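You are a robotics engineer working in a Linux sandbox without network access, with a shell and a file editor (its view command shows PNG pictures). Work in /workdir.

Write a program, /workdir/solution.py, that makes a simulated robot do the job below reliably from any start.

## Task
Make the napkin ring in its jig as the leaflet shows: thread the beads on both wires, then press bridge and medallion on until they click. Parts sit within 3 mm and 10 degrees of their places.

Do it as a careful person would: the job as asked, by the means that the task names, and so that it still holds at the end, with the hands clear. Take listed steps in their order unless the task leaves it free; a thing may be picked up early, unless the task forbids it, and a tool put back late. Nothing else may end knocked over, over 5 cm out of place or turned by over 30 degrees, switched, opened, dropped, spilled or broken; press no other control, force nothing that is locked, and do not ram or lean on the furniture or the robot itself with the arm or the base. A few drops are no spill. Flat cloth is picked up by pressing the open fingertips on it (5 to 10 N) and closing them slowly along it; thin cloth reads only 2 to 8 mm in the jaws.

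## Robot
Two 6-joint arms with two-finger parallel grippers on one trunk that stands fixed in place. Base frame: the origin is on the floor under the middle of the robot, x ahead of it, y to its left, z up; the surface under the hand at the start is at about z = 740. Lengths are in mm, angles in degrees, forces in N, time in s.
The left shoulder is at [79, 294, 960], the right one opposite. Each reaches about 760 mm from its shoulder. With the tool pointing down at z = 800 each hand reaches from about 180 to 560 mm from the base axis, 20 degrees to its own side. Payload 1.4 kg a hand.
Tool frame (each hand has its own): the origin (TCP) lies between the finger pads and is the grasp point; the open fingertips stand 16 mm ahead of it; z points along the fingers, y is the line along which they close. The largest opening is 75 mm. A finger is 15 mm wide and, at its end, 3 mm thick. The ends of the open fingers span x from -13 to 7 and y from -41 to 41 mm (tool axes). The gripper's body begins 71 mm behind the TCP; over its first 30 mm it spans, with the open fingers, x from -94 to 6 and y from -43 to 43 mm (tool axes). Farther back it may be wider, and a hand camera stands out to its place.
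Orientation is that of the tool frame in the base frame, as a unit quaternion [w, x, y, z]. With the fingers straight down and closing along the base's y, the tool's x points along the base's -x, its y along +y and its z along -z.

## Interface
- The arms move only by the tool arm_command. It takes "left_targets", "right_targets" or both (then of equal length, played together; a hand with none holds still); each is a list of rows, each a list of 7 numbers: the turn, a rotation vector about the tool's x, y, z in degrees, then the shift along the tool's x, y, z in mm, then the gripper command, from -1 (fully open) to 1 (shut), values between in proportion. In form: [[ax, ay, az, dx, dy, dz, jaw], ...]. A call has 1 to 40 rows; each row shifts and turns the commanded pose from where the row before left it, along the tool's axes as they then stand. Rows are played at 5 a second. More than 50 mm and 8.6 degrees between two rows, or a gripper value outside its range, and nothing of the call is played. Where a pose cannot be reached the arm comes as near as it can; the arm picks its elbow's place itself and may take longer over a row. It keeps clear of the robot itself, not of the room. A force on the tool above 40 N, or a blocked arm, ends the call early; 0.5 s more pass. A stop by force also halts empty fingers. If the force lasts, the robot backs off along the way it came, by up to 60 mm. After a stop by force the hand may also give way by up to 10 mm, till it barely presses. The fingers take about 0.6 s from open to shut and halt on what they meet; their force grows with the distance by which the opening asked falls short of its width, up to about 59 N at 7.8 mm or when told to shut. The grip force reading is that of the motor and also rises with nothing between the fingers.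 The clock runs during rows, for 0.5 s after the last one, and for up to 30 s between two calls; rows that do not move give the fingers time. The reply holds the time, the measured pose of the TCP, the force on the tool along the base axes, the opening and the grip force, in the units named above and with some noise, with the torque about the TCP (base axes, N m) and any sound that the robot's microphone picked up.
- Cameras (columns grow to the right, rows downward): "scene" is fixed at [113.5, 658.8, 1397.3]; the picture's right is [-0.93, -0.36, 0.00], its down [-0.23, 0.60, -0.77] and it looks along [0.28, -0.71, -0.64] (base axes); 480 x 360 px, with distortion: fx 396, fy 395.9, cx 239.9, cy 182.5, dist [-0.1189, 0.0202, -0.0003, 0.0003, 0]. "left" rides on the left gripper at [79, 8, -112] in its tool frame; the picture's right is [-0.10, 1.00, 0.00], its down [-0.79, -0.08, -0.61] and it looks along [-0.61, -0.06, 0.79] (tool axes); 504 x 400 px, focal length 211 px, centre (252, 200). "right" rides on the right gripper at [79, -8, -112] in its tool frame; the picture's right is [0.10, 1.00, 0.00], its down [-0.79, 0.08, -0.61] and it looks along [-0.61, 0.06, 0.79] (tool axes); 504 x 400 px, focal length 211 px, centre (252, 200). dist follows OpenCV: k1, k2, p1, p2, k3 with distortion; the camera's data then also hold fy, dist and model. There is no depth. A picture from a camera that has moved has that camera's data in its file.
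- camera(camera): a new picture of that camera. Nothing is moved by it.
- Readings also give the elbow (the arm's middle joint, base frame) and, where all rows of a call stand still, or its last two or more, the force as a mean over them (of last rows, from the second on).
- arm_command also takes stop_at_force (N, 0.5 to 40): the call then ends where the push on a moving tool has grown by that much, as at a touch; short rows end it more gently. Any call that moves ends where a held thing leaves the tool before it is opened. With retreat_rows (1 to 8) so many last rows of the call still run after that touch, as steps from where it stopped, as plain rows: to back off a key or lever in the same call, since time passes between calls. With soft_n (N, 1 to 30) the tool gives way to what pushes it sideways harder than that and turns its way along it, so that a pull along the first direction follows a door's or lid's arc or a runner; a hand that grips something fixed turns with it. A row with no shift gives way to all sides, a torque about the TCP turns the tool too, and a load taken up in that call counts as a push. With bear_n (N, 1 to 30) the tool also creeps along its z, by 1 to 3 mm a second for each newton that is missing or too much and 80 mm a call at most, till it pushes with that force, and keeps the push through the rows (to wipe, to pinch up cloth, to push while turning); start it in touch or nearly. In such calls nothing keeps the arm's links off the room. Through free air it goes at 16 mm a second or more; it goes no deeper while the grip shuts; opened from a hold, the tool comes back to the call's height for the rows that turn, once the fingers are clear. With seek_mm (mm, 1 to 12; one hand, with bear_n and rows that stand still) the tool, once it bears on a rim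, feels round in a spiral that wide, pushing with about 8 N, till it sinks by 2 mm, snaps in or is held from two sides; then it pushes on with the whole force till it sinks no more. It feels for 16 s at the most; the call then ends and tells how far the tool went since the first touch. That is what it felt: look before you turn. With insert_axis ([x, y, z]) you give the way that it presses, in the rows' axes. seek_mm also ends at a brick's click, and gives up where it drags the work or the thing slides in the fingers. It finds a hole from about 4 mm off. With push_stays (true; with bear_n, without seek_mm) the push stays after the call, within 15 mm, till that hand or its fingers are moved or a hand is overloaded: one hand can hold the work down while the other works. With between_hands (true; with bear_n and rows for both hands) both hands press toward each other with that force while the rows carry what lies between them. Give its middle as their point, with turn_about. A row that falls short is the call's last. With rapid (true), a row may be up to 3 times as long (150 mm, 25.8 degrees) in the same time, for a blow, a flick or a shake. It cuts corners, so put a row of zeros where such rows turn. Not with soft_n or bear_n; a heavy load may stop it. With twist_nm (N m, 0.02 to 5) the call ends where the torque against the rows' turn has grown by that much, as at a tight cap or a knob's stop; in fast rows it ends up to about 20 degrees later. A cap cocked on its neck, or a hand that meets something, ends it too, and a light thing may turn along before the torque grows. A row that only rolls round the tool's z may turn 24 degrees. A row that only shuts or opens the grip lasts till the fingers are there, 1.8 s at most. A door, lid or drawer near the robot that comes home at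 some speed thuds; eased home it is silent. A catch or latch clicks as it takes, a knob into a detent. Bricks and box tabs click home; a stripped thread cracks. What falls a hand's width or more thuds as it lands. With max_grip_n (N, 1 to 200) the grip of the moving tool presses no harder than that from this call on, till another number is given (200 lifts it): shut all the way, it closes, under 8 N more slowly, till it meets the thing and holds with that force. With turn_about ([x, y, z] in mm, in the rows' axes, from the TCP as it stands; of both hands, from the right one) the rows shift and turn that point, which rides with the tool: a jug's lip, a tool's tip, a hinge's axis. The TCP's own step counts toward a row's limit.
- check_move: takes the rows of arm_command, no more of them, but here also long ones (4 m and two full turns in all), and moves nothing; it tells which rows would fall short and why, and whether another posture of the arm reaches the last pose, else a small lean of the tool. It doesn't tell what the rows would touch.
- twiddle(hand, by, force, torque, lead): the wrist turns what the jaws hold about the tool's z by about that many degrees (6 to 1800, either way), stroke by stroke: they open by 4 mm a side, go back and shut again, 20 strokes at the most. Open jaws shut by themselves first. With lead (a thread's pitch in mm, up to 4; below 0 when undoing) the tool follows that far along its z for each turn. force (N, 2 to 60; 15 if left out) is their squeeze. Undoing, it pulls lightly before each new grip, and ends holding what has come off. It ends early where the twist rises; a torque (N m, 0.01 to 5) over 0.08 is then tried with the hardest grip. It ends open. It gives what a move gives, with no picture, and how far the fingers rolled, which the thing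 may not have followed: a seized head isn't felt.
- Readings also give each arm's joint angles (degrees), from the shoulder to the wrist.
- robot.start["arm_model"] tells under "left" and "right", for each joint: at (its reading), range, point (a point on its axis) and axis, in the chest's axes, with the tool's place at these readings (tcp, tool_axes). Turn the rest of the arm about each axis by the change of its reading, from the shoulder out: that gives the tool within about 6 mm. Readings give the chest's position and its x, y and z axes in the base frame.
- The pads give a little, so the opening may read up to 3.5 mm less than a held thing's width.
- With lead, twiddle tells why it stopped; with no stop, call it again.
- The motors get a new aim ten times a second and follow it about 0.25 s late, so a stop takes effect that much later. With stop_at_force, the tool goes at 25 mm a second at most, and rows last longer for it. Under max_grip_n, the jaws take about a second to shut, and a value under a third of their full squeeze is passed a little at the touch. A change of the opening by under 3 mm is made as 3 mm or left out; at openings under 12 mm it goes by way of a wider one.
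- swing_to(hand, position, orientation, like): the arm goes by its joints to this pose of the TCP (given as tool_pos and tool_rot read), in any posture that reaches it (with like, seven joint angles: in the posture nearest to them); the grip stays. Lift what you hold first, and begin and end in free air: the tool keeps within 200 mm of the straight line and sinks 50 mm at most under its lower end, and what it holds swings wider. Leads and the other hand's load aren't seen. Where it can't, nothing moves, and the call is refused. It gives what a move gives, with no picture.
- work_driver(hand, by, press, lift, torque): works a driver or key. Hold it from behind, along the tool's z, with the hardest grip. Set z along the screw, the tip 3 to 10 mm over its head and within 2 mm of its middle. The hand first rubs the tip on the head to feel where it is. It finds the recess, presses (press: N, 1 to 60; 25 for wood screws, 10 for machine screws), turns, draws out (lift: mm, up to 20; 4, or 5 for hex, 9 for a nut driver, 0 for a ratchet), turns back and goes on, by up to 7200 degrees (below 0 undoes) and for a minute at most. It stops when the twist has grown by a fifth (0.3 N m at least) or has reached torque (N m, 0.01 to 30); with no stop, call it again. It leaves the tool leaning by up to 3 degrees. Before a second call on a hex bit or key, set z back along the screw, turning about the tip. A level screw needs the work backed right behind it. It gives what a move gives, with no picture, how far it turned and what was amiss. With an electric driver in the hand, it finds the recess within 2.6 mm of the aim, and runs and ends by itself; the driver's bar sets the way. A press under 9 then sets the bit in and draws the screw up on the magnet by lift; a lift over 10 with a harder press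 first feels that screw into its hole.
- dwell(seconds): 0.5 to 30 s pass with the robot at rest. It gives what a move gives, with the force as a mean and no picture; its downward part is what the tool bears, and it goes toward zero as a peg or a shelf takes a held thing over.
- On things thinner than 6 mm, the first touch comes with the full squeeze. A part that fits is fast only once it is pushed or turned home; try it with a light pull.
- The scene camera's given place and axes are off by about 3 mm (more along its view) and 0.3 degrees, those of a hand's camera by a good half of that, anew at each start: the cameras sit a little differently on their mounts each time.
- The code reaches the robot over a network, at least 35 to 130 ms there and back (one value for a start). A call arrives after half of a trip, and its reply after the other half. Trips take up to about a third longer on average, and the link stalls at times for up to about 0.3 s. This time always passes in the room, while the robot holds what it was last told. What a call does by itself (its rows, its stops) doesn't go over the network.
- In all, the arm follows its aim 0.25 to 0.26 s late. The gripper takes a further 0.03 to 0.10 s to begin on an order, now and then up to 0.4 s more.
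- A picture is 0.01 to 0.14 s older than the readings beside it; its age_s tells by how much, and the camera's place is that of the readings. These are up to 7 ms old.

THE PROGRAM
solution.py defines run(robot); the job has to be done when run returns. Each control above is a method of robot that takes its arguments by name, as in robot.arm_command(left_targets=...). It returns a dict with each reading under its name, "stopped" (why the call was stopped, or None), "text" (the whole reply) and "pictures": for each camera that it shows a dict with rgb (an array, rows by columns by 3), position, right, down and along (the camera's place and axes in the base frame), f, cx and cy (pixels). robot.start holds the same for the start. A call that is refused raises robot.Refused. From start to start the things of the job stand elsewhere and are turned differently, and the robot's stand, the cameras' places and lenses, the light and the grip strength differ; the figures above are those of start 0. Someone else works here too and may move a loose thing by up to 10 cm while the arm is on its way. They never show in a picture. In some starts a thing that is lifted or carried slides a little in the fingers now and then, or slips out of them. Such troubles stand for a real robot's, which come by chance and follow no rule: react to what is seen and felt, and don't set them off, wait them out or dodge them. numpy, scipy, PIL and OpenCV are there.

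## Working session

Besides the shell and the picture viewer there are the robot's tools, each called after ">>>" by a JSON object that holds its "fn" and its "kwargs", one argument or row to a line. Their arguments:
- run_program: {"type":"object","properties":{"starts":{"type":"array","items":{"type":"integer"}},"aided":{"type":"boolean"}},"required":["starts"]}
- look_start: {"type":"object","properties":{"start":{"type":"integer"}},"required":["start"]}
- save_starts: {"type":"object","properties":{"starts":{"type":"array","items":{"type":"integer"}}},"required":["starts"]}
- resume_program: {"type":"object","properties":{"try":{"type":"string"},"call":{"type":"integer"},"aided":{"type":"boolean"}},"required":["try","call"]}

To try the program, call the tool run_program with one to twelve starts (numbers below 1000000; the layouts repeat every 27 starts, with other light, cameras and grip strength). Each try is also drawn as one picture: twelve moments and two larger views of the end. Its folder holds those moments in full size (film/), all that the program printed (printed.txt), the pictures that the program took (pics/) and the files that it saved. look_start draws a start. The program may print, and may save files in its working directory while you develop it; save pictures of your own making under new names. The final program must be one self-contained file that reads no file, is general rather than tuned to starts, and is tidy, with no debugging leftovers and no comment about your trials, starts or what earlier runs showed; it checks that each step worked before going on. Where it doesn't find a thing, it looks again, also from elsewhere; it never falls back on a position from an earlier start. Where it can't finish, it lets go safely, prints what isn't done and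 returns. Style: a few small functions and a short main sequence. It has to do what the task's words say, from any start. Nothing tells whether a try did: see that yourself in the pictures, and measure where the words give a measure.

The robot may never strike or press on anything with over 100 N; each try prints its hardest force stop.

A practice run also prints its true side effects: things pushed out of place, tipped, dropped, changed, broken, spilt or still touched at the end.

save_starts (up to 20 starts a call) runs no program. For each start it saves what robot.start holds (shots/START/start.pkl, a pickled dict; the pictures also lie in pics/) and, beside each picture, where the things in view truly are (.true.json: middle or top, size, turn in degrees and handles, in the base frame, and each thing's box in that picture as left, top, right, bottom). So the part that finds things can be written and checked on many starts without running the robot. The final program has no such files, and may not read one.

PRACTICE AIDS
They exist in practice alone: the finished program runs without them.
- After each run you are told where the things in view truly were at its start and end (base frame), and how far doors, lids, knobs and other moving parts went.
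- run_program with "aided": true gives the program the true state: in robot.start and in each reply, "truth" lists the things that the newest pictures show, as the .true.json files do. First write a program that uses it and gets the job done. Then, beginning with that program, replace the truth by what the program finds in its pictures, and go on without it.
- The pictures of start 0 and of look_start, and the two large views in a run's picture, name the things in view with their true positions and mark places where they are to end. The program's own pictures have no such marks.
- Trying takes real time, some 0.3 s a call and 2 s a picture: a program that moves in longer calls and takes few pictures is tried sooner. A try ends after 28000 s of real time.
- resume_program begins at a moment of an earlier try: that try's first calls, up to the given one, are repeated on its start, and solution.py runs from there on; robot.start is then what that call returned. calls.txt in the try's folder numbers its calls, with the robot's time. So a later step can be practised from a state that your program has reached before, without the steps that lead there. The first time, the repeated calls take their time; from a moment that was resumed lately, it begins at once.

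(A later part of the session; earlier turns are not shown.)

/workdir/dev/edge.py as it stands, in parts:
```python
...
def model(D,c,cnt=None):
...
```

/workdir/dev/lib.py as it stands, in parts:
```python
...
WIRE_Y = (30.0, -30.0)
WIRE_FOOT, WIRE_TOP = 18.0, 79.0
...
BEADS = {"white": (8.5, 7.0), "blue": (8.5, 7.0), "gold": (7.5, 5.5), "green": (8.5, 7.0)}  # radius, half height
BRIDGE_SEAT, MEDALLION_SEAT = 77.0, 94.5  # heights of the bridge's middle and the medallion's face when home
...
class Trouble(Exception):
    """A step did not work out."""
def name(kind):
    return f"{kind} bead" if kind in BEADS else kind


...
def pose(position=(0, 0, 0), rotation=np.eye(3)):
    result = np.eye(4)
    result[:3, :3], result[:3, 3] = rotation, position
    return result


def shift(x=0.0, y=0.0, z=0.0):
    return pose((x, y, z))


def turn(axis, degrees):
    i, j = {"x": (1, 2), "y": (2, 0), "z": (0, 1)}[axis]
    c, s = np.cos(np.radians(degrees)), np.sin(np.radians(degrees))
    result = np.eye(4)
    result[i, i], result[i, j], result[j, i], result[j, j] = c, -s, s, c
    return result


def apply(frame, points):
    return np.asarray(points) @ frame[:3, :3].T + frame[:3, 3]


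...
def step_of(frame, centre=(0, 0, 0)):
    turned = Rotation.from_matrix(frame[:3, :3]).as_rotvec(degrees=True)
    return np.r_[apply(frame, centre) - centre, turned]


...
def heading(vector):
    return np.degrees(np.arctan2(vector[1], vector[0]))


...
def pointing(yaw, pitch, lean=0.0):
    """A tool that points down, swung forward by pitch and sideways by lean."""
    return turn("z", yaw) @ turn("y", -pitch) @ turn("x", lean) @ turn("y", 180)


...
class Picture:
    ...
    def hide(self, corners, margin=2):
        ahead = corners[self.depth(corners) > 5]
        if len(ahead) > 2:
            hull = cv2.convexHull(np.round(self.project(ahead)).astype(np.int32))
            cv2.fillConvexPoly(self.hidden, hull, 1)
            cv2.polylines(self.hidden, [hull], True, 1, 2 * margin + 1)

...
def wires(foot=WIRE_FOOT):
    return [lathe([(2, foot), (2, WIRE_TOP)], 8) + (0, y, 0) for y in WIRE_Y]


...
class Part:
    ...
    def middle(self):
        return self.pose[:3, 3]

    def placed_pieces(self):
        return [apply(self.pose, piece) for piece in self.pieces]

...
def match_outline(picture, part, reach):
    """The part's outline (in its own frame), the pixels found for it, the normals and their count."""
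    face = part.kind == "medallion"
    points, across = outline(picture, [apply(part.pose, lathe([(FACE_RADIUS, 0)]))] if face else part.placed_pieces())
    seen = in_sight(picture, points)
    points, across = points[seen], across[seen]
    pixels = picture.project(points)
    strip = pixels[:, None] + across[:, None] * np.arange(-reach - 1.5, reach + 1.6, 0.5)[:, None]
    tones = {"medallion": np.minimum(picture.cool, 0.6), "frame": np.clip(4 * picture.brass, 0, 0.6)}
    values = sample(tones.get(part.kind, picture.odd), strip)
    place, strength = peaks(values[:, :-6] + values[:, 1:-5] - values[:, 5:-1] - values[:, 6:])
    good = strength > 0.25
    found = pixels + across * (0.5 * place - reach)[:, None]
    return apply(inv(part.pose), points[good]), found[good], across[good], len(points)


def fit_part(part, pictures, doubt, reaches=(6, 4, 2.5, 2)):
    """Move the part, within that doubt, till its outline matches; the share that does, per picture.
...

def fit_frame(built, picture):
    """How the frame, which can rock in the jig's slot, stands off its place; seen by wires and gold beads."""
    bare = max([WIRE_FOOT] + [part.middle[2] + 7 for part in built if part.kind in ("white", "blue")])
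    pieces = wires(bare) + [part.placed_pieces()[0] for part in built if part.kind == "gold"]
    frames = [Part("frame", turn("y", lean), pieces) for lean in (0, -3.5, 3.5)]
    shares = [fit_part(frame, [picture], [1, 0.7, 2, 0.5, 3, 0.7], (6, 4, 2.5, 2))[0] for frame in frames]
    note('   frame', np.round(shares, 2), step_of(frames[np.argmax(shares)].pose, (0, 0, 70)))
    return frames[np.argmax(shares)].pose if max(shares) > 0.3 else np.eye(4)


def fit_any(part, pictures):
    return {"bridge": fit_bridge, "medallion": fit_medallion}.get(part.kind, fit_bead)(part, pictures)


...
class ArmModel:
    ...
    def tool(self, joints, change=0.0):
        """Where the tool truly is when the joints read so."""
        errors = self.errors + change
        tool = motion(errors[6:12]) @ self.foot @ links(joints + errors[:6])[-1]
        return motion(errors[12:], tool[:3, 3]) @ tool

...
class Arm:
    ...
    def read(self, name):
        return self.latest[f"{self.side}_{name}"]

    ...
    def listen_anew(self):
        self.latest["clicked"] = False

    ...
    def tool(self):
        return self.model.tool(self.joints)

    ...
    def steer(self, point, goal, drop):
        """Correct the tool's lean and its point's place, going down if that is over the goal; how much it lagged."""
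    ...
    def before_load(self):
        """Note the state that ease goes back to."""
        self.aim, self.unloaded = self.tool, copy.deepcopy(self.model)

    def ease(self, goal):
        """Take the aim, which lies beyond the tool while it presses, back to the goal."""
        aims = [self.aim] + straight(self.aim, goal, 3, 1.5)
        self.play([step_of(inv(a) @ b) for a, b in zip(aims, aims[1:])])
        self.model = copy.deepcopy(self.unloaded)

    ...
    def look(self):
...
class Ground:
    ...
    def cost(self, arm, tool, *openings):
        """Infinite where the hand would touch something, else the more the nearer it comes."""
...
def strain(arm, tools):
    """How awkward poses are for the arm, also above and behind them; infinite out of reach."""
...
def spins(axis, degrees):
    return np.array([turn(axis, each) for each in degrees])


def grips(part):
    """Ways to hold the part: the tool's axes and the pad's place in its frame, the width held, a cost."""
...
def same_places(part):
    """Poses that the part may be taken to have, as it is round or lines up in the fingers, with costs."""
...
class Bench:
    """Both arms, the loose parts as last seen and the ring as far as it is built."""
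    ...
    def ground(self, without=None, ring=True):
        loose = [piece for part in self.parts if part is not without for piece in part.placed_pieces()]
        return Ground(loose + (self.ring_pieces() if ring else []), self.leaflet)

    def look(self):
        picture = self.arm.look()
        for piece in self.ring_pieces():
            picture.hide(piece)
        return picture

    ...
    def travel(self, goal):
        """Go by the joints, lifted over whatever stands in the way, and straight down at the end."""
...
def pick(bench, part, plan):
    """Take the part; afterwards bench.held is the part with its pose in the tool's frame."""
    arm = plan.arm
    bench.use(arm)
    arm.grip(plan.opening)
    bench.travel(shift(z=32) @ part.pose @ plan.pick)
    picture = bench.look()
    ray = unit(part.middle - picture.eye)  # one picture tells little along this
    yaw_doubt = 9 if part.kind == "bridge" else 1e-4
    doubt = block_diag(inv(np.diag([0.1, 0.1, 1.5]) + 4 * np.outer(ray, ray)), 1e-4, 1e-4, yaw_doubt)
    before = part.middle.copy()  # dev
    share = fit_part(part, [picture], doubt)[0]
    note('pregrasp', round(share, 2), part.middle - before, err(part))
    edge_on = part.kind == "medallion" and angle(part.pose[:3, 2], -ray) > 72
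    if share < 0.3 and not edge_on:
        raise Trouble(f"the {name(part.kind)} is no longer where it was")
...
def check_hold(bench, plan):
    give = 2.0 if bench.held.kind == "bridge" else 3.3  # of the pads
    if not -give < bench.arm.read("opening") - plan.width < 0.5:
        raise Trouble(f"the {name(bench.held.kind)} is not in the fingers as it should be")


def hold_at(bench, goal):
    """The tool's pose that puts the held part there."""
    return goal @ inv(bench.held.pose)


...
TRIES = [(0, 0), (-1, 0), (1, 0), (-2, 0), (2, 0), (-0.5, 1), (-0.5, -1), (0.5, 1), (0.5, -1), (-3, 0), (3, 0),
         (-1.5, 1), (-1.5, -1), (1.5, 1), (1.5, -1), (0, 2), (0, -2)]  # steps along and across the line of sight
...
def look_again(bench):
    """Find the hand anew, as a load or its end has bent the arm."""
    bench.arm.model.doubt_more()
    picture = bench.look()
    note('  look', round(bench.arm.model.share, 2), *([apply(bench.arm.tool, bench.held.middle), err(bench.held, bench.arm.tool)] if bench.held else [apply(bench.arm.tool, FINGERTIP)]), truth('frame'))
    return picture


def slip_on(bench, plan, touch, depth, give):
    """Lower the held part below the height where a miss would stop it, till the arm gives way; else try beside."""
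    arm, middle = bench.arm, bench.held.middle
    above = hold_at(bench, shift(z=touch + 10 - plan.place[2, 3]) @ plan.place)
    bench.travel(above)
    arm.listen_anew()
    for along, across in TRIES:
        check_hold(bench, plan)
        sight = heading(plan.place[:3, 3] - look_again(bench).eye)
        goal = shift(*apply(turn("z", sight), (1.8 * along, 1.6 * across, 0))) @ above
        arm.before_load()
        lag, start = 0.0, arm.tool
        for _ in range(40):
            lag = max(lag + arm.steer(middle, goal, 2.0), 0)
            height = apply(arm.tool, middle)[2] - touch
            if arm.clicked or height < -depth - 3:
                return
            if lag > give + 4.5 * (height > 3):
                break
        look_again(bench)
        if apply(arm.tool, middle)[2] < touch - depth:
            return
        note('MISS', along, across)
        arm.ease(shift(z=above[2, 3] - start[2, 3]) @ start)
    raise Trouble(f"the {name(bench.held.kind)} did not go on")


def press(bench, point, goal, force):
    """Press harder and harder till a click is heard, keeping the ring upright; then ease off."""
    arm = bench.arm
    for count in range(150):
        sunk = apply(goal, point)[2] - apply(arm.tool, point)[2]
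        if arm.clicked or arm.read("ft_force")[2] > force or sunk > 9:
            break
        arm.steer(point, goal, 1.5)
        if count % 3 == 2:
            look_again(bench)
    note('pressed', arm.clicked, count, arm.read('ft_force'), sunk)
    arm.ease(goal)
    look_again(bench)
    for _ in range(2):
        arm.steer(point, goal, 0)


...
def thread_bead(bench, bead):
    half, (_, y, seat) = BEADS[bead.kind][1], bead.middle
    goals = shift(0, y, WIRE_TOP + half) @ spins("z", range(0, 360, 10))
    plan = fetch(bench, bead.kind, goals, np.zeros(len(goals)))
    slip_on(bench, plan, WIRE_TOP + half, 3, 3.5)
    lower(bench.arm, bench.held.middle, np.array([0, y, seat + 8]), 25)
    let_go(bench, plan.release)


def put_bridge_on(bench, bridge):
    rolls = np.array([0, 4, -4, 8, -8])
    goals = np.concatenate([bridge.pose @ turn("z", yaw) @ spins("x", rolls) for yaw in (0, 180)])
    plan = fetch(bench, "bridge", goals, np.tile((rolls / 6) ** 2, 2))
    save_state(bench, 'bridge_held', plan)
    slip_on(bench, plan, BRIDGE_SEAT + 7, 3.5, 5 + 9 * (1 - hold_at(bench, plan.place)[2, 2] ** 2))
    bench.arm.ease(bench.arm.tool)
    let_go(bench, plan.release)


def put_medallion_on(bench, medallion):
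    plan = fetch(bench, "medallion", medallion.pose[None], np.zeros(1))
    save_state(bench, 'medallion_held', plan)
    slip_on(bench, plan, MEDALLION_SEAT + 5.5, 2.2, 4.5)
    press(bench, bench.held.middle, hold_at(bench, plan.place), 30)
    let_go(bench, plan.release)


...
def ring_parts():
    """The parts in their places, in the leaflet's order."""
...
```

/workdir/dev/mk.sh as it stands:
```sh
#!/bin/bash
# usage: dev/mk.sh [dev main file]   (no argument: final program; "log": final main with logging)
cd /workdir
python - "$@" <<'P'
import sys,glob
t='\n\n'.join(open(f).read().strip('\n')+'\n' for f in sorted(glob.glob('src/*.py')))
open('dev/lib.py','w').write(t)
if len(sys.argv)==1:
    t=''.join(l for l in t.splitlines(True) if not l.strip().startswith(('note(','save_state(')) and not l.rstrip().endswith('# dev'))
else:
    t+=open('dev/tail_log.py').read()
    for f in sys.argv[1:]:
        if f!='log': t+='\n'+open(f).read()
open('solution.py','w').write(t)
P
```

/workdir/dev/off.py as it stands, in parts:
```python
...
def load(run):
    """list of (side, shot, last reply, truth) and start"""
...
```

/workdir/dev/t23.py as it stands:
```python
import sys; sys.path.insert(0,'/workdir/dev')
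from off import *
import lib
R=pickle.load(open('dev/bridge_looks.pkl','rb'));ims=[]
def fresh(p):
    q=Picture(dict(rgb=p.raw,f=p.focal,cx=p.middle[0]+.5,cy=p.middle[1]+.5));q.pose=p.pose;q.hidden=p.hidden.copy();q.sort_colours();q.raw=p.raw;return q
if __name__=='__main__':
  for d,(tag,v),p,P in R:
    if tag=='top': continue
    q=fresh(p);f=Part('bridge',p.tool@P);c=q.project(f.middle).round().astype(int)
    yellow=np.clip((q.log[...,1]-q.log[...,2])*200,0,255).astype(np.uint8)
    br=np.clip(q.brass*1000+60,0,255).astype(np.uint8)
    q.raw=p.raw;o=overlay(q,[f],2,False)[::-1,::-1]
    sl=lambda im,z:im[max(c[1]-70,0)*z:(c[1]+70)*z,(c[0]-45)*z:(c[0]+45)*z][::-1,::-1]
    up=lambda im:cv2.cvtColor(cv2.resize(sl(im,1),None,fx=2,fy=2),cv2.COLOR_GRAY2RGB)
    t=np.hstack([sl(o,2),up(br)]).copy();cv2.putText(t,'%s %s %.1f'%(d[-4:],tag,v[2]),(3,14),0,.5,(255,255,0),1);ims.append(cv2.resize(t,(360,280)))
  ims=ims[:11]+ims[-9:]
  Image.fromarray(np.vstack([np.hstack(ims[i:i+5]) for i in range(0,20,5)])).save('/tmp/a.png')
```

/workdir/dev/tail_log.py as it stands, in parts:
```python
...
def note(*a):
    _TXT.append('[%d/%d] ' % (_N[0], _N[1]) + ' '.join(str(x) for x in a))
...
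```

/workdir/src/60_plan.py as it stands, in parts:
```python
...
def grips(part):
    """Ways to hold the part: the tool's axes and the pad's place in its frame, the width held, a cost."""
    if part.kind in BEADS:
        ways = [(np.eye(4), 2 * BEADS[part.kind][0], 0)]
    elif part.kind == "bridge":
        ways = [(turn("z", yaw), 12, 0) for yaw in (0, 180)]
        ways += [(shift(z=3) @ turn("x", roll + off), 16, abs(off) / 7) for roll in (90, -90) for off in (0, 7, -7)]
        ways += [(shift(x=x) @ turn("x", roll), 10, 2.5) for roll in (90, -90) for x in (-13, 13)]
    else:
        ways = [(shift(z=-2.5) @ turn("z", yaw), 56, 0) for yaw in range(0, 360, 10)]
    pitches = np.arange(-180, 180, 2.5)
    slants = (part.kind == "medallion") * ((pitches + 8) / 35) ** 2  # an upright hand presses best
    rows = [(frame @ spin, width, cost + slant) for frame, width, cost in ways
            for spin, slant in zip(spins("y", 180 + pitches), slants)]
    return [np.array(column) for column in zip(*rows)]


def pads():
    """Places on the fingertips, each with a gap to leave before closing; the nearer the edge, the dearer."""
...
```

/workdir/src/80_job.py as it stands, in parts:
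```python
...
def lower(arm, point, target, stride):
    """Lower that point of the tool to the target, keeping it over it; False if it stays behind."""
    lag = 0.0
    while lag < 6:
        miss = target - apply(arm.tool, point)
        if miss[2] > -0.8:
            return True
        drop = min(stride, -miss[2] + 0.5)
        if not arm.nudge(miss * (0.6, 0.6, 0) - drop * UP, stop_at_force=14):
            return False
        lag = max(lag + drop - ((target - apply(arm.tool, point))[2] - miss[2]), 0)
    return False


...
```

```bash
cd /workdir && python - <<'P'
def sub(f,a,b):
    t=open(f).read(); assert t.count(a)==1,(f,a); open(f,'w').write(t.replace(a,b))
sub('src/35_parts.py','''"frame": np.clip(4''','''"brass": np.clip(4''')
t=open('src/35_parts.py').read()
a=t.index('def fit_frame');b=t.index('def fit_any')
t=t[:a]+'''def fit_brass(pieces, starts, doubt, picture):
    """The pose of brass pieces on or over the ring, fitted from the best of those starts."""
    tries = [Part("brass", start, pieces) for start in starts]
    shares = [fit_part(tried, [picture], doubt, (6, 4, 2.5, 2))[0] for tried in tries]
    note('   brass', np.round(shares, 2), step_of(tries[np.argmax(shares)].pose @ inv(starts[0]), (0, 0, 70)))
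    return tries[np.argmax(shares)].pose if max(shares) > 0.3 else starts[0]


'''+t[b:]
open('src/35_parts.py','w').write(t)
t=open('src/85_steps.py').read()
a=t.index('def slip_on');b=t.index('def press(')
t=t[:a]+'''def slip_on(bench, plan, touch, give, has_caught):
    """Lower the held part past the height where a miss would stop it; till it has caught, try beside."""
    arm = bench.arm
    above = hold_at(bench, shift(z=touch + 10 - plan.place[2, 3]) @ plan.place)
    bench.travel(above)
    arm.listen_anew()
    for along, across in TRIES:
        check_hold(bench, plan)
        sight = heading(plan.place[:3, 3] - look_again(bench).eye)
        start = arm.tool
        arm.before_load()
        sink(bench, shift(*apply(turn("z", sight), (1.8 * along, 1.6 * across, 0))) @ above, touch, give)
        if arm.clicked or has_caught(bench, look_again(bench), arm.tool @ bench.held.pose):
            return
        note('MISS', along, across)
        arm.ease(shift(z=above[2, 3] - start[2, 3]) @ start)
    raise Trouble(f"the {name(bench.held.kind)} did not go on")


def sink(bench, goal, touch, give):
    """Go down under the goal till the part is well past the touch, or lags by that much more than in free air."""
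    arm, lag, slack = bench.arm, 0.0, 0.0
    for _ in range(40):
        lag = max(lag + arm.steer(bench.held.middle, goal, 2.0), 0)
        height = apply(arm.tool, bench.held.middle)[2] - touch
        slack = min(lag, 4.0) if height > 2.5 else slack
        if arm.clicked or height < -6 or lag > give + slack:
            break


def bead_has_caught(bench, picture, place):
    """It is below the wire's tip and not beside it; the frame may lean in the jig's slot."""
    picture.hide(apply(place, bench.held.pieces[0]), 3)
    bare = max([WIRE_FOOT] + [part.middle[2] + 7 for part in bench.built if part.kind != "gold"])
    pieces = wires(bare) + [part.placed_pieces()[0] for part in bench.built if part.kind == "gold"]
    frame = fit_brass(pieces, spins("y", (0, -3.5, 3.5)), [1, 0.7, 2, 0.5, 3, 0.7], picture)
    x, y, _ = apply(inv(frame), place[:3, 3])
    note('   caught?', round(np.hypot(x, abs(y) - WIRE_Y[0]), 1), round(place[2, 3] - BEADS[bench.held.kind][1] - WIRE_TOP, 1))
    return np.hypot(x, abs(y) - WIRE_Y[0]) < 4.7 and place[2, 3] - BEADS[bench.held.kind][1] < WIRE_TOP - 3


def bridge_has_caught(bench, picture, place):
    """It is seen over the nearer gold bead and lower than the wires' tips would leave it."""
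    place = fit_brass(bench.held.pieces, [place], [1.5, 1.5, 2.5, 2, 2, 1.5], picture)
    for piece in bench.held.pieces:
        picture.hide(apply(place, piece), 1)
    bead = min(bench.built[-2:], key=lambda bead: norm(bead.middle - picture.eye))
    starts = [shift(x) @ bead.pose for x in (0, -3, 3)]
    seen = fit_brass(bead.pieces, starts, [2, 1, 2, 0.01, 0.01, 0.01], picture)[:3, 3]
    x, y, z = place[:3, 3] + bead.middle - seen
    note('   caught?', round(np.hypot(x, y), 1), round(z, 1))
    return np.hypot(x, y) < 4.7 and z < BRIDGE_SEAT + 5.3


def medallion_has_caught(bench, picture, place):
    return place[2, 3] < MEDALLION_SEAT + 3.3


'''+t[b:]
t=t.replace("slip_on(bench, plan, WIRE_TOP + half, 3, 3.5)","slip_on(bench, plan, WIRE_TOP + half, 3, bead_has_caught)")
t=t.replace("slip_on(bench, plan, BRIDGE_SEAT + 7, 3.5, 5 + 9 * (1 - hold_at(bench, plan.place)[2, 2] ** 2))","slip_on(bench, plan, BRIDGE_SEAT + 7, 13 - 9 * hold_at(bench, plan.place)[2, 2] ** 2, bridge_has_caught)")
t=t.replace("slip_on(bench, plan, MEDALLION_SEAT + 5.5, 2.2, 4.5)","slip_on(bench, plan, MEDALLION_SEAT + 5.5, 3.5, medallion_has_caught)")
t=t.replace("    picture = bench.look()\n    note('  look'","    picture = bench.arm.look()\n    note('  look'")
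open('src/85_steps.py','w').write(t)
P
dev/mk.sh log
cat > dev/t28.py <<'P'
import sys,types; sys.path.insert(0,'/workdir/dev')
from t23 import *
import lib
N=[]
lib.note=lambda *a:N.append(a)
RP=ring_parts()
for d,(tag,v),p,P in R:
    q=fresh(p)
    if '1084' in d: P=inv(p.tool)@pose(v,(turn('y',4)@turn('z',90))[:3,:3])
    b=types.SimpleNamespace(held=Part('bridge',P),built=RP[:8])
    r=bridge_has_caught(b,q,p.tool@P);t=[t for t in p.truth if t['kind']=='bridge']
    print(d[-4:],tag.ljust(4),np.round(v,1),r,N[-1][1:],N[-3][1],N[-2][1],[round(x['p'][2]-3) for x in t])
P
python dev/t28.py | sed 's/np.float64//g'; python dev/slipstats.py medallion '023*' '024*' '025*' | cut -c1-120 | grep -E " M | l[0-9]"
```

```text
t119 top  [-0.3 -2.7 93.6] False ((2.8), (94.3)) [0.79] [0.97 0.93 0.97] [94]
t177 top  [ 1.7 -0.6 93.7] False ((2.1), (94.3)) [0.78] [0.97 0.94 0.97] [95]
t177 M    [ 0.  -1.6 83. ] False ((2.9), (83.6)) [0.72] [0.97 0.97 0.93] [84]
t177 OK   [ 0.2  1.  80.4] True ((0.6), (81.6)) [0.77] [0.97 0.93 0.97] [82]
t205 top  [ 1.3 -4.4 93.8] False ((4.5), (94.4)) [0.78] [0.97 0.88 0.97] [95]
t205 OK   [ 0.7  0.6 77.3] True ((0.1), (78.9)) [0.66] [0.56 0.46 0.74] [79]
t233 top  [-1.8  2.7 93.9] False ((3.8), (94.5)) [0.86] [0.45 0.88 0.13] [95]
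t261 top  [-2.   0.8 93.4] False ((1.5), (94.0)) [0.46] [0.83 0.83 0.79] [94]
t289 top  [ 0.6  0.6 95.1] False ((1.4), (96.2)) [0.77] [0.91 0.91 0.91] [96]
t289 OK   [ 0.3  0.4 79.7] True ((1.1), (80.9)) [0.69] [0.91 0.91 0.15] [81]
t317 top  [ 0.3 -2.4 94.1] False ((1.5), (94.8)) [0.81] [0.97 0.97 0.97] [95]
t345 top  [ 0.4  0.  93.1] False ((1.1), (94.0)) [0.69] [0.73 0.64 0.75] [94]
rt40 top  [-0.4  1.2 96.4] False ((0.9), (95.8)) [0.82] [0.67 0.33 0.7 ] [95]
rt40 OK   [ 0.3  1.1 78.9] True ((0.6), (77.3)) [0.68] [0.95 0.95 0.95] [78]
rt62 top  [ 2.3 -2.1 94.6] False ((1.6), (96.3)) [0.91] [0.81 0.73 0.84] [95]
rt91 top  [ 0.8  2.2 94.5] False ((3.3), (95.4)) [0.92] [0.82 0.83 0.47] [95]
t552 top  [ 0.4 -1.5 93.4] False ((1.4), (94.8)) [0.83] [0.91 0.91 0.91] [95]
t589 top  [-1.2 -0.4 90.8] False ((3.1), (91.4)) [0.49] [0.45 0.38 0.46] [92]
t618 top  [-0.3 -1.1 93.8] False ((0.2), (94.4)) [0.58] [1.   0.97 0.96] [94]
t618 OK   [ 1.7 -0.8 79.6] True ((0.3), (81.1)) [0.68] [0.66 0.53 0.83] [82]
t646 top  [ 0.6 -0.8 94.2] False ((2.0), (94.5)) [0.86] [0.84 0.88 0.87] [95]
t648 top  [ 2.  -1.9 95. ] False ((3.6), (96.5)) [0.85] [0.9  0.87 0.93] [96]
t677 top  [ 1.  -4.6 96.1] False ((5.3), (97.0)) [0.89] [0.93 0.93 0.93] [97]
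t705 top  [ 0.2 -1.4 92.4] False ((1.5), (93.1)) [0.67] [0.81 0.78 0.97] [93]
t733 top  [-0.7  1.7 91.3] False ((1.8), (91.5)) [0.69] [0.93 0.93 0.93] [93]
t733 OK   [ 1.5 -1.  80.1] True ((0.4), (81.5)) [0.65] [0.9  0.87 0.93] [82]
1080 top  [ 1.  -0.3 94.4] False ((2.1), (95.8)) [0.64] [0.62 0.5  0.72] []
1081 top  [ 0.3  2.2 92.9] False ((3.0), (93.8)) [0.72] [0.86 0.83 0.96] []
1081 OK   [ 0.8 -0.2 80.1] True ((0.9), (81.0)) [0.7] [0.83 0.8  0.86] []
1083 top  [ 2.6  1.7 93.6] False ((4.5), (93.6)) [0.73] [0.9  0.81 0.9 ] []
1084 top  [-1.9 -0.2 93.3] False ((0.9), (93.1)) [0.76] [0.93 0.93 0.93] []
1084 M    [ 0.7 -0.2 81. ] True ((0.6), (81.4)) [0.73] [0.9  0.87 0.9 ] []
1084 M    [ 0.1  1.3 81.1] True ((1.9), (81.8)) [0.6] [0.9  0.8  0.97] []
1084 M    [ 1.7 -2.5 82.5] False ((3.4), (83.7)) [0.46] [0.9  0.87 0.9 ] []
1084 M    [-2.9  1.  83.3] False ((3.7), (84.8)) [0.61] [0.9  0.87 0.93] []
1084 M    [ 3.6 -4.6 81.8] False ((5.3), (83.8)) [0.65] [0.71 0.62 0.84] []
1084 M    [ 1.   1.  81.3] True ((1.5), (82.2)) [0.55] [0.93 0.77 0.97] []
1084 M    [-0.7 -1.1 83.1] False ((2.1), (84.0)) [0.53] [0.9  0.83 0.83] []
1084 M    [ 2.5  2.1 82.7] False ((2.1), (84.3)) [0.56] [0.93 0.93 0.97] []
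1084 M    [ 0.4 -3.9 83. ] False ((3.9), (84.2)) [0.7] [0.84 0.81 0.87] []
1084 M    [-3.8  2.1 84. ] False ((5.6), (85.6)) [0.57] [0.83 0.83 0.9 ] []
1084 M    [ 5.1 -3.6 81.9] False ((5.2), (83.2)) [0.6] [0.78 0.69 0.87] []
1084 M    [-0.   2.1 81.2] True ((2.7), (82.0)) [0.5] [0.8  0.57 0.83] []
1084 M    [-2.6 -0.8 83.3] False ((3.1), (83.7)) [0.45] [0.8  0.87 0.83] []
1084 M    [ 4.7 -0.  81.6] False ((3.6), (83.1)) [0.51] [0.84 0.81 0.87] []
1084 M    [ 1.7 -4.9 82.1] False ((4.9), (84.3)) [0.46] [0.87 0.84 0.9 ] []
1084 M    [ 1.6  3.2 82.5] False ((2.4), (84.4)) [0.48] [0.87 0.8  0.9 ] []
1084 M    [-0.3 -4.  83.2] False ((5.0), (84.1)) [0.44] [0.83 0.77 0.83] []
1084 top  [-2.5  0.2 92.3] False ((4.7), (93.2)) [0.77] [0.9  0.9  0.93] []
1085 top  [-2.9 -1.  94.4] False ((3.3), (95.6)) [0.89] [0.84 0.71 0.87] []
1085 M    [ 2.6 -1.1 81.7] False ((2.5), (84.4)) [0.93] [0.9  0.77 0.52] []
1085 M    [-0.8 -1.7 81.5] False ((3.4), (84.7)) [0.91] [0.93 0.9  0.57] []
1086 top  [-1.9 -1.9 92.9] False ((2.4), (93.0)) [0.77] [0.86 0.83 0.86] []
1086 OK   [ 1.9  0.2 79.9] True ((0.3), (81.1)) [0.75] [0.83 0.7  0.86] []
1087 top  [-0.3 -0.5 94.7] False ((5.4), (95.5)) [0.88] [0.56 0.88 0.16] []
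1087 M    [ 4.2 -1.3 81.4] False ((6.0), (82.6)) [0.88] [0.1 0.5 0.1] []
1087 M    [ 0.6 -2.9 81.2] False ((4.0), (84.1)) [0.86] [0.77 0.61 0.2 ] []
1088 top  [ 1.5 -3.4 94.4] False ((3.8), (95.8)) [0.92] [0.94 0.78 0.94] []
1089 top  [ 0.8  2.1 94.9] False ((2.5), (95.5)) [0.82] [0.94 0.9  0.93] []
1090 top  [ 0.7 -0.3 92.7] False ((3.7), (93.3)) [0.73] [0.56 0.53 0.47] []
1091 top  [-0.4 -1.9 95.6] False ((1.6), (97.0)) [0.86] [0.87 0.87 0.86] []
```

```bash
cd /workdir && sed -i 's/return np.hypot(x, y) < 4.7 and z < BRIDGE_SEAT + 5.3/return np.hypot(x, y) < 4.2 and z < BRIDGE_SEAT + 5.6/' src/85_steps.py && dev/mk.sh log && cat dev/t_plan.py && cat > dev/t29.py <<'P'
import sys,types,time; sys.path.insert(0,'/workdir/dev')
from off import *
import lib
lib.note=lambda *a:0
def load_bench(path):
    D=pickle.load(open('/workdir/runs/'+path+'.state','rb'))
    robot=types.SimpleNamespace(start=pickle.load(open('/workdir/shots/1/start.pkl','rb')))
    bench=Bench(robot)
    for a in bench.arms: a.model.__dict__.update(D['models'][a.side])
    f=lambda L:[Part(k,p) for k,p in L]
    bench.parts,bench.built,bench.leaflet=f(D['parts']),f(D['built']),D['leaflet']
    return bench
if __name__=='__main__':
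  bench=load_bench('025_start1082/built3')
  bench.parts=[p for p in bench.parts if p.kind!='blue']
  part=Part('blue',shift(17.2,30.4,23));bench.parts.append(part)
  g=bench.ground(part);places,_=same_places(part);frames,widths,_=grips(part)
  for arm in bench.arms:
    for pitch in range(0,50,5):
        row=''
        for yaw in range(-90,91,10):
            t=shift(*part.middle)@pointing(yaw,pitch)@shift(-2.5,0,-11.2)
            s=strain(arm,t[None])[0];c=g.cost(arm,t,17,25)
            row+=' '+('.' if not np.isfinite(s) else 'r')+('.' if not np.isfinite(c) else 'c')
        print(arm.side,pitch,row)
P
python dev/t29.py
```

```text
import os,sys,time,json; sys.path.insert(0,'/workdir/dev')
from off import *
exec(open('dev/tail_log.py').read().split('def show')[1].join(['def show','']))
class R: pass
def synth(s):
    T={}
    for f in glob.glob(f'/workdir/shots/{s}/pics/*.true.json'):
        for t in json.load(open(f))['things']: T[(t['name'],tuple(t['centre']))]=t
    c=np.array([t for t in T.values() if 'frame' in t['name']][0]['centre']);c[2]=740
    r=R();r.start=pickle.load(open(f'/workdir/shots/{s}/start.pkl','rb'));b=Bench(r);b.leaflet=np.array([0,178. if s not in(25,19,7) else 195])
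    for a in b.arms: a.model.errors[6:9]=WORK_MIDDLE[:3,3]-c
    for t in T.values():
        if t['name'] not in KIND: continue
        k=KIND[t['name']];P=pose(np.array(t['centre'])-c)
        if k=='medallion': P=P@turn('z',t['yaw'])@turn('x',t['tilt'])@turn('z',90)@shift(z=6)
        elif k=='bridge': P=P@turn('z',t['yaw'])@turn('x',t['tilt'])@shift(z=-3)
        else: P=P@turn('z',t['yaw'])@turn('y',min(t['tilt'],180-t['tilt']))
        p=Part(k,P)
        if k=='bridge': p.rest()
        b.parts.append(p)
    return b,c
if __name__=='__main__':
  kinds=sys.argv[1].split(',')
  for s in map(int,sys.argv[2:] or range(27)):
    b,c=synth(s)
    import os
    if os.environ.get('WORST'):
        O=pickle.load(open('/workdir/dev/models.pkl','rb'))
        for a in b.arms: a.model.errors=sorted([o for o in O if o[0]==a.side],key=lambda o:o[1])[int(os.environ['WORST'])-1][2].copy();a.model.errors[6:9]-=c
    if os.environ.get('FULL'): b.built=[Part('white',shift(0,y,z)) for y in WIRE_Y for z in(25,39,53)]
    for kind in('bead','bridge','medallion'):
      for f in [p for p in b.parts if p.kind==kind or kind=='bead' and p.kind in BEAD_ORDER]:
        for rep in range(4):
          if kind not in kinds: break
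          t0=time.time()
          if f.kind in BEADS: G=shift(0,30,89)@spins('z',range(0,360,10));C=np.zeros(36)
          elif f.kind=='bridge': G=np.array([shift(0,0,77)@turn('z',y)@turn('x',r) for y in(90,-90) for r in(0,4,-4,8,-8)]);C=np.array([0,.44,.44,1.8,1.8]*2)
          else: G=shift(0,0,94.5)[None];C=np.zeros(1)
          try: pl,direct=choose_plan(b,f,G,C,(4.5,6,9,12)[rep])
          except Trouble as e: print(s,f.kind,f.middle,e);break
          tag='' if direct else 'REGRIP'
          if pl.cost>float(os.environ.get('MINC',0)) and (f.kind not in BEADS or tag or pl.cost>3.5): print(s,f.kind,f.middle.round().astype(int),'%.0fs c%.1f'%(time.time()-t0,pl.cost),tag,('g%d '%(pl.opening-pl.width)+show(f,pl)).replace('  ',' ').replace('  ',' ').replace('[ ','['))
          if direct: break
          f.pose=pl.place.copy()
          if f.kind in BEADS and angle(f.pose[:3,2]*np.sign(f.pose[2,2]),UP)<25: f.pose=pose(f.middle)
          f.rest()
        b.parts.remove(f)
      if kind=='bead': b.built=[Part('white',shift(0,y,z)) for y in WIRE_Y for z in(25,39,53,64)]
      if kind=='bridge': b.built.append(Part('bridge',shift(0,0,76)@turn('z',90)))
left 0  .. .. .. .. .. .. .. .c .c .c .c .c .. .. .. .. .. .. ..
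left 5  .. .. .. .. .. .. .. .. .c .c .c .. .. .. .. .. .. .. ..
left 10  .. .. .. .. .. .. .. .. .. .c .. .. .. .. .. .. .. .. ..
left 15  .. .. .. .. .. .. .. .. .. .c .. .. .. .. .. .. .. .. ..
left 20  .. .. .. .. .. .. .. .. .. .c .. .. .. .. .. .. .. .. ..
left 25  .. .. .. r. r. r. r. r. r. .. .. .. .. .. .. .. .. .. ..
left 30  .. r. r. r. r. r. r. r. r. r. r. .. .. .. .. .. .. .. ..
left 35  r. r. r. r. r. r. r. r. r. r. r. r. .. .. .. .. .. .. ..
left 40  r. r. r. r. r. r. r. r. r. r. r. r. .. .. .. .. .. .. ..
left 45  r. r. r. r. r. r. r. r. r. r. r. r. r. .. .. .. .. .. ..
right 0  .. .. .. .. .. .. .. .c .c .c .c .c .. .. .. .. .. .. ..
right 5  .. .. .. .. .. .. .. .. .c .c .c .. .. .. .. .. .. .. ..
right 10  .. .. .. .. .. .. .. .. .. .c .. .. .. .. .. .. .. .. ..
right 15  .. .. .. .. .. .. .. .. .. .c .. .. .. .. .. .. .. .. ..
right 20  .. .. .. .. .. .. .. .. .. .c .. .. .. .. .. .. .. .. ..
right 25  .. .. .. .. .. .. .. .. .. r. r. r. r. r. r. r. .. .. ..
right 30  .. .. .. .. .. .. .. r. r. r. r. r. r. r. r. r. r. r. ..
right 35  .. .. .. .. .. .. r. r. r. r. r. r. r. r. r. r. r. r. r.
right 40  .. .. .. .. .. .. r. r. r. r. r. r. r. r. r. r. r. r. r.
right 45  .. .. .. .. .. .. r. r. r. r. r. r. r. r. r. r. r. r. r.
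```

```bash
cd /workdir && python - <<'P'
def sub(f,a,b):
    t=open(f).read(); assert t.count(a)==1,(f,a); open(f,'w').write(t.replace(a,b))
sub('src/60_plan.py','''        ways += [(shift(x=x) @ turn("x", roll), 10, 2.5) for roll in (90, -90) for x in (-13, 13)]
''','')
sub('src/80_job.py','stop_at_force=14','stop_at_force=20')
P
dev/mk.sh log; cd dev; (FULL=1 MINC=6 python t_plan.py bridge > /tmp/p1.txt & WORST=1 FULL=1 MINC=6 python t_plan.py bridge > /tmp/p2.txt; wait); cut -c1-110 /tmp/p1.txt; echo; cut -c1-110 /tmp/p2.txt; grep -h "plan.* w10\|REGRIP.* w10" ../runs/02[2345]*/notes.txt | cut -c1-100
```

```text
1 bridge [-100   83    6] 2s c9.0  g10 left w16.0 pad[-3.5 -3. 13.4] pick z[0.17 0.01 -0.98] y[-0.07 1. 0. ] q
6 bridge [101  64   6] 1s c9.9  g10 left w16.0 pad[2.6 -3. 13.7] pick z[0.37 0.16 -0.92] y[-0.64 0.76 -0.12] q
14 bridge [-104 -130    6] 3s c10.8  g10 right w16.0 pad[-3.5 3. 12.7] pick z[0.05 0.12 -0.99] y[-0.93 0.36 0.
19 bridge [ 116 -134    6] 1s c6.2  g14 right w16.0 pad[2.5 3. 12.7] pick z[0.39 0.51 -0.77] y[-0.8 0.6 0. ] q
23 bridge [-129  141    6] 4s c12.2  g10 left w16.0 pad[1. 3. 13.8] pick z[0.12 -0.05 -0.99] y[0.99 -0.05 0.12
26 bridge [ -72.18 -174.97   16.  ] the bridge cannot be reached

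1 bridge [-100   83    6] 2s c7.7  g10 left w16.0 pad[-3.5 -3. 13.4] pick z[0.17 0.01 -0.98] y[-0.07 1. 0. ] q
6 bridge [100.93  63.7    6.  ] the bridge cannot be reached
7 bridge [ 140 -149    6] 1s c8.2 REGRIP g10 right w16.0 pad[-3.7 3. 13.7] pick z[0.17 0.44 -0.88] y[0.98 -0.1
10 bridge [71 18  6] 1s c7.0  g14 left w16.0 pad[2.5 3. 12. ] pick z[0.36 0.22 -0.91] y[-0.52 0.86 0. ] q[-28 
14 bridge [-104 -130    6] 3s c10.4  g10 right w16.0 pad[-3.5 3. 12.7] pick z[0.05 0.12 -0.99] y[-0.93 0.36 0.
23 bridge [-129  141    6] 3s c11.9  g10 left w16.0 pad[-3.5 3. 13.8] pick z[0.13 0.08 -0.99] y[0.99 -0.05 0.1
26 bridge [ -72.18 -174.97   16.  ] the bridge cannot be reached
[236/294] plan 8.5 left w10.0 pad[-10.5   0.   11.8] pick z[ 0.04  0.   -1.  ] y[-0.07  1.   -0.  ] 
```

```bash
cd /workdir && python - <<'P'
def sub(f,a,b):
    t=open(f).read(); assert t.count(a)==1,(f,a); open(f,'w').write(t.replace(a,b))
sub('src/60_plan.py','''    else:
        ways = [(shift(z=-2.5)''','''        ways += [(shift(x=x) @ turn("x", roll), 10, 2.5) for roll in (90, -90) for x in (-18, -14, 14, 18)]
    else:
        ways = [(shift(z=-2.5)''')
sub('src/60_plan.py','''    return [np.array(column) for column in zip(*rows)]


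def pads''','''    rows = [row for row in rows if row[1] != 10 or not -17 < inv(row[0])[0, 3] < 13]  # the peg must stay free
    return [np.array(column) for column in zip(*rows)]


def pads''')
P
dev/mk.sh log; cd dev; (FULL=1 MINC=6 python t_plan.py bridge 1 6 7 14 23 26 > /tmp/p1.txt & WORST=1 FULL=1 MINC=6 python t_plan.py bridge 1 6 7 14 23 26 > /tmp/p2.txt; wait); cut -c1-210 /tmp/p1.txt; echo; cut -c1-210 /tmp/p2.txt; grep -h "plan.* w9\|REGRIP.* w9" ../runs/02[2345]*/notes.txt | cut -c1-200; grep -A1 "inspected bridge" ../runs/022_start26/notes.txt ../runs/02[34]_start*/notes.txt | grep -B1 -E "plan ([89]|1[0-9])\." | cut -c1-200
```

```text
6 bridge [101  64   6] 1s c9.9  g10 left w16.0 pad[2.6 -3. 13.7] pick z[0.37 0.16 -0.92] y[-0.64 0.76 -0.12] q[-14 74 37 50 -14 -53] | put [0. 0. 77.] z[0.89 -0.38 -0.24] y[0.26 -0. 0.97] q[-31 49 134 -79 -8 82
23 bridge [-129  141    6] 5s c12.2  g10 left w16.0 pad[1. 3. 13.8] pick z[0.12 -0.05 -0.99] y[0.99 -0.05 0.12] q[-44 34 115 24 -3 49] | put [0. 0. 77.] z[0.99 0.04 -0.12] y[-0.12 0. -0.99] q[-53 58 118 -74 -55

1 bridge [-100   83    6] 3s c7.7  g10 left w16.0 pad[-3.5 -3. 13.4] pick z[0.17 0.01 -0.98] y[-0.07 1. 0. ] q[-23 46 93 36 -4 -30] | put [0. 0. 77.] z[0.98 -0.17 -0.07] y[0.07 -0. 1. ] q[-41 63 115 -79 -31 83]
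6 bridge [100.93  63.7    6.  ] the bridge cannot be reached
7 bridge [ 140 -149    6] 2s c8.2 REGRIP g10 right w16.0 pad[-3.7 3. 13.7] pick z[0.17 0.44 -0.88] y[0.98 -0.14 0.12] q[15 83 29 53 -23 111] | put [-170. -150. 7.] z[-0.35 0.32 -0.88] y[0.5 0.86 0.12] q[27 50 9
23 bridge [-129  141    6] 6s c11.9  g10 left w16.0 pad[-3.5 3. 13.8] pick z[0.13 0.08 -0.99] y[0.99 -0.05 0.12] q[-44 41 105 36 -8 46] | put [0. 0. 77.] z[0.99 -0.09 -0.12] y[-0.12 0. -0.99] q[-49 60 117 -73 -
[262/330] REGRIP 4.2 left w9.0 pad[-14.    0.   12.3] pick z[ 0.09  0.01 -1.  ] y[-0.07  1.   -0.  ] q[-25  43  98  32  -5 -28] | put [-110.   40.    7.] z[ 0.08 -0.04 -1.  ] y[0.5  0.87 0.  ] q[-32  
[278/344] plan 1.7 right w9.0 pad[ 2.5  0.  12.7] pick z[ 0.08  0.33 -0.94] y[-0.97  0.23  0.  ] q[  9  27 128  21 -19 -65] | put [ 0.  0. 77.] z[ 0.    0.34 -0.94] y[-1.  0.  0.] q[ 28  52  63  58 -1
[311/393] plan 1.7 right w9.0 pad[ 2.5  0.  12.7] pick z[ 0.08  0.33 -0.94] y[-0.97  0.23  0.  ] q[  9  27 127  21 -19 -66] | put [ 0.  0. 77.] z[ 0.    0.34 -0.94] y[-1.  0.  0.] q[ 28  52  63  58 -1
[344/442] plan 1.7 right w9.0 pad[ 2.5  0.  12.7] pick z[ 0.07  0.33 -0.94] y[-0.98  0.22  0.  ] q[  9  27 127  22 -19 -67] | put [ 0.  0. 77.] z[ 0.    0.34 -0.94] y[-1.  0.  0.] q[ 28  52  63  58 -1
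[376/490] plan 1.7 right w9.0 pad[ 2.5  0.  12.7] pick z[ 0.07  0.33 -0.94] y[-0.98  0.21  0.  ] q[  9  27 127  22 -19 -67] | put [ 0.  0. 77.] z[ 0.    0.34 -0.94] y[-1.  0.  0.] q[ 28  52  63  58 -1
[240/298] plan 7.0 right w9.0 pad[-10.5   0.   13.8] pick z[ 0.03  0.08 -1.  ] y[-0.93  0.36 -0.  ] q[ 39  38 106  27  -3 -32] | put [ 0.  0. 77.] z[ 0.99  0.09 -0.07] y[-0.07  0.   -1.  ] q[ 60  63 1
[248/308] REGRIP 3.5 right w9.0 pad[14.   0.  12.3] pick z[-0.03  0.08 -1.  ] y[0.94 0.35 0.  ] q[  9  38 107  35  -6  78] | put [-170. -150.    7.] z[-0.08 -0.02 -1.  ] y[-0.26  0.97 -0.  ] q[ 28  38
```

```bash
cd /workdir && cp dev/lib.py /tmp/lib_keep.py && cd dev && sed -i 's/for x in (-18, -14, 14, 18)/for x in (-13,13)/; s/not -17 < inv(row\[0\])\[0, 3\] < 13/True/' lib.py && WORST=1 FULL=1 MINC=0 python t_plan.py bridge 6 | cut -c1-250; WORST=2 FULL=1 MINC=0 python t_plan.py bridge 6 | cut -c1-250; cp /tmp/lib_keep.py lib.py; echo; for w in 2 3 5; do WORST=$w FULL=1 MINC=0 python t_plan.py bridge 6 | cut -c1-250; done; FULL=1 python t_plan.py bridge 1 14 26 | cut -c1-250; grep -A1 "inspected bridge" ../runs/025_start1086/notes.txt ../runs/022_start6/notes.txt | cut -c1-250
```

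```text
6 bridge [101  64   6] 2s c9.3 REGRIP g14 left w10.0 pad[-6.7 0. 21.9] pick z[0.54 0.45 -0.71] y[-0.64 0.77 0. ] q[-22 72 48 39 -39 -57] | put [-170. -150. 7.] z[0.35 -0.61 -0.71] y[0.87 0.5 0. ] q[-45 37 124 -21 11 7]
6 bridge [-170 -150    6] 1s c2.6  g14 right w16.0 pad[-1. 3. 11.2] pick z[-0.04 0.08 -1. ] y[-0.87 -0.5 -0. ] q[43 44 96 41 -5 -80] | put [0. 0. 77.] z[1. 0.09 -0. ] y[-0. 0. -1.] q[56 80 70 -56 51 -92]
6 bridge [101  64   6] 2s c9.3 REGRIP g14 left w10.0 pad[-6.7 0. 21.9] pick z[0.54 0.45 -0.71] y[-0.64 0.77 0. ] q[-24 70 52 36 -41 -54] | put [-170. -150. 7.] z[0.35 -0.61 -0.71] y[0.87 0.5 0. ] q[-47 36 125 -24 7 10]
6 bridge [-170 -150    6] 1s c2.5  g14 right w16.0 pad[-1. 3. 11.2] pick z[-0.04 0.08 -1. ] y[-0.87 -0.5 -0. ] q[43 44 97 41 -4 -75] | put [0. 0. 77.] z[1. 0.09 -0. ] y[-0. 0. -1.] q[56 79 72 -58 52 -87]

6 bridge [100.93  63.7    6.  ] the bridge cannot be reached
6 bridge [100.93  63.7    6.  ] the bridge cannot be reached
6 bridge [101  64   6] 2s c17.3  g10 left w16.0 pad[2.7 -3. 13.7] pick z[0.39 0.19 -0.9 ] y[-0.64 0.76 -0.12] q[-15 78 31 53 -15 -53] | put [0. 0. 77.] z[0.88 -0.42 -0.23] y[0.26 -0. 0.97] q[-29 50 132 -77 -2 83]
1 bridge [-100   83    6] 3s c4.2 REGRIP g8 left w10.0 pad[-16.8 -0. 13.5] pick z[0.13 0.01 -0.99] y[-0.07 1. 0. ] q[-24 42 100 32 -4 -28] | put [-110. 40. 7.] z[0.11 -0.07 -0.99] y[0.5 0.87 0. ] q[-31 44 96 33 0 -1]
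1 bridge [-110   40    6] 0s c3.9  g14 left w16.0 pad[1. -3. 11.2] pick z[0.11 -0.07 -0.99] y[0.5 0.87 0. ] q[-30 47 90 35 0 0] | put [0. 0. 77.] z[0.98 -0.13 -0.14] y[0.14 -0. 0.99] q[-44 58 118 -76 -36 83]
14 bridge [-104 -130    6] 4s c3.6 REGRIP g14 left w10.0 pad[18.8 -0. 8.9] pick z[-0.05 -0.12 -0.99] y[0.93 -0.36 0. ] q[-55 67 52 58 6 56] | put [-170. 140. 7.] z[0.13 -0.03 -0.99] y[0.26 0.97 0. ] q[-23 26 128 18 -1 -8]
14 bridge [-170  140    6] 0s c3.8  g14 left w16.0 pad[-3.5 -3. 13.1] pick z[-0.07 -0.11 -0.99] y[0.26 0.96 -0.12] q[-18 30 123 29 7 -3] | put [0. 0. 77.] z[0.98 0.04 -0.19] y[0.19 -0. 0.98] q[-51 54 121 -67 -52 76]
26 bridge [ -72 -175   16] 4s c3.5 REGRIP g14 right w10.0 pad[18.9 -0. 12.8] pick z[-0.03 0.08 -1. ] y[0.94 0.34 0. ] q[8 38 106 37 -5 78] | put [-170. -150. 7.] z[-0.08 -0.02 -1. ] y[-0.26 0.97 0. ] q[28 39 108 38 -1 13]
26 bridge [-170 -150    6] 0s c3.3  g14 right w16.0 pad[-3.5 3. 11.2] pick z[-0.04 -0.01 -1. ] y[-0.26 0.97 -0. ] q[29 33 118 31 -1 14] | put [0. 0. 77.] z[1. -0.04 -0.07] y[-0.07 0. -1. ] q[55 64 108 -75 58 -84]
../runs/025_start1086/notes.txt:[257/328] inspected bridge [101.51  63.66   5.84] [-0.65  0.76  0.  ] 
../runs/025_start1086/notes.txt-[257/328] REGRIP 6.4 left w16.0 pad[ 2.6 -3.  13.7] pick z[ 0.34  0.13 -0.93] y[-0.64  0.76 -0.12] q[-14  74  36  50 -13 -53] | put [-170.   30.    7.] z[ 0.24 -0.27 -0.93] y[ 0.5   0.86 -0.12] q[-27  25 129   3   7   
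--
../runs/025_start1086/notes.txt:[277/353] inspected bridge [-171.2    29.11    6.04] [0.49 0.87 0.  ] 
../runs/025_start1086/notes.txt-[277/353] plan 3.8 left w16.0 pad[-3.5 -3.  13.1] pick z[-0.1  -0.08 -0.99] y[ 0.49  0.86 -0.12] q[-27  41 103  37   7   3] | put [ 0.  0. 77.] z[ 0.98  0.04 -0.19] y[ 0.19 -0.    0.98] q[-42  53 123 -73 -44  80]
--
../runs/022_start6/notes.txt:[244/302] inspected bridge [101.62  63.35   5.91] [-0.63  0.77  0.  ] ERR [ 0.7 -0.3 -0.1] tilt 90 yaw -140
../runs/022_start6/notes.txt-[244/302] REGRIP 6.5 left w15.5 pad[ 2.6 -3.2 13.8] pick z[ 0.34  0.13 -0.93] y[-0.63  0.77 -0.12] q[-14  74  36  50 -13 -52] | put [-170.   30.    7.] z[ 0.24 -0.27 -0.93] y[ 0.5   0.86 -0.12] q[-27  26 129   3   7   1]
--
../runs/022_start6/notes.txt:[268/331] inspected bridge [-169.65   28.13    5.92] [ 0.51  0.86 -0.  ] ERR [-0.1 -1.3 -0.1] tilt 90 yaw 149
../runs/022_start6/notes.txt-[268/331] plan 3.9 left w15.5 pad[-3.5 -3.2 13.1] pick z[-0.06 -0.1  -0.99] y[ 0.51  0.85 -0.12] q[-27  39 105  34   7   4] | put [ 0.  0. 77.] z[ 0.98 -0.   -0.19] y[ 0.19 -0.    0.98] q[-41  53 125 -75 -41  80]
```

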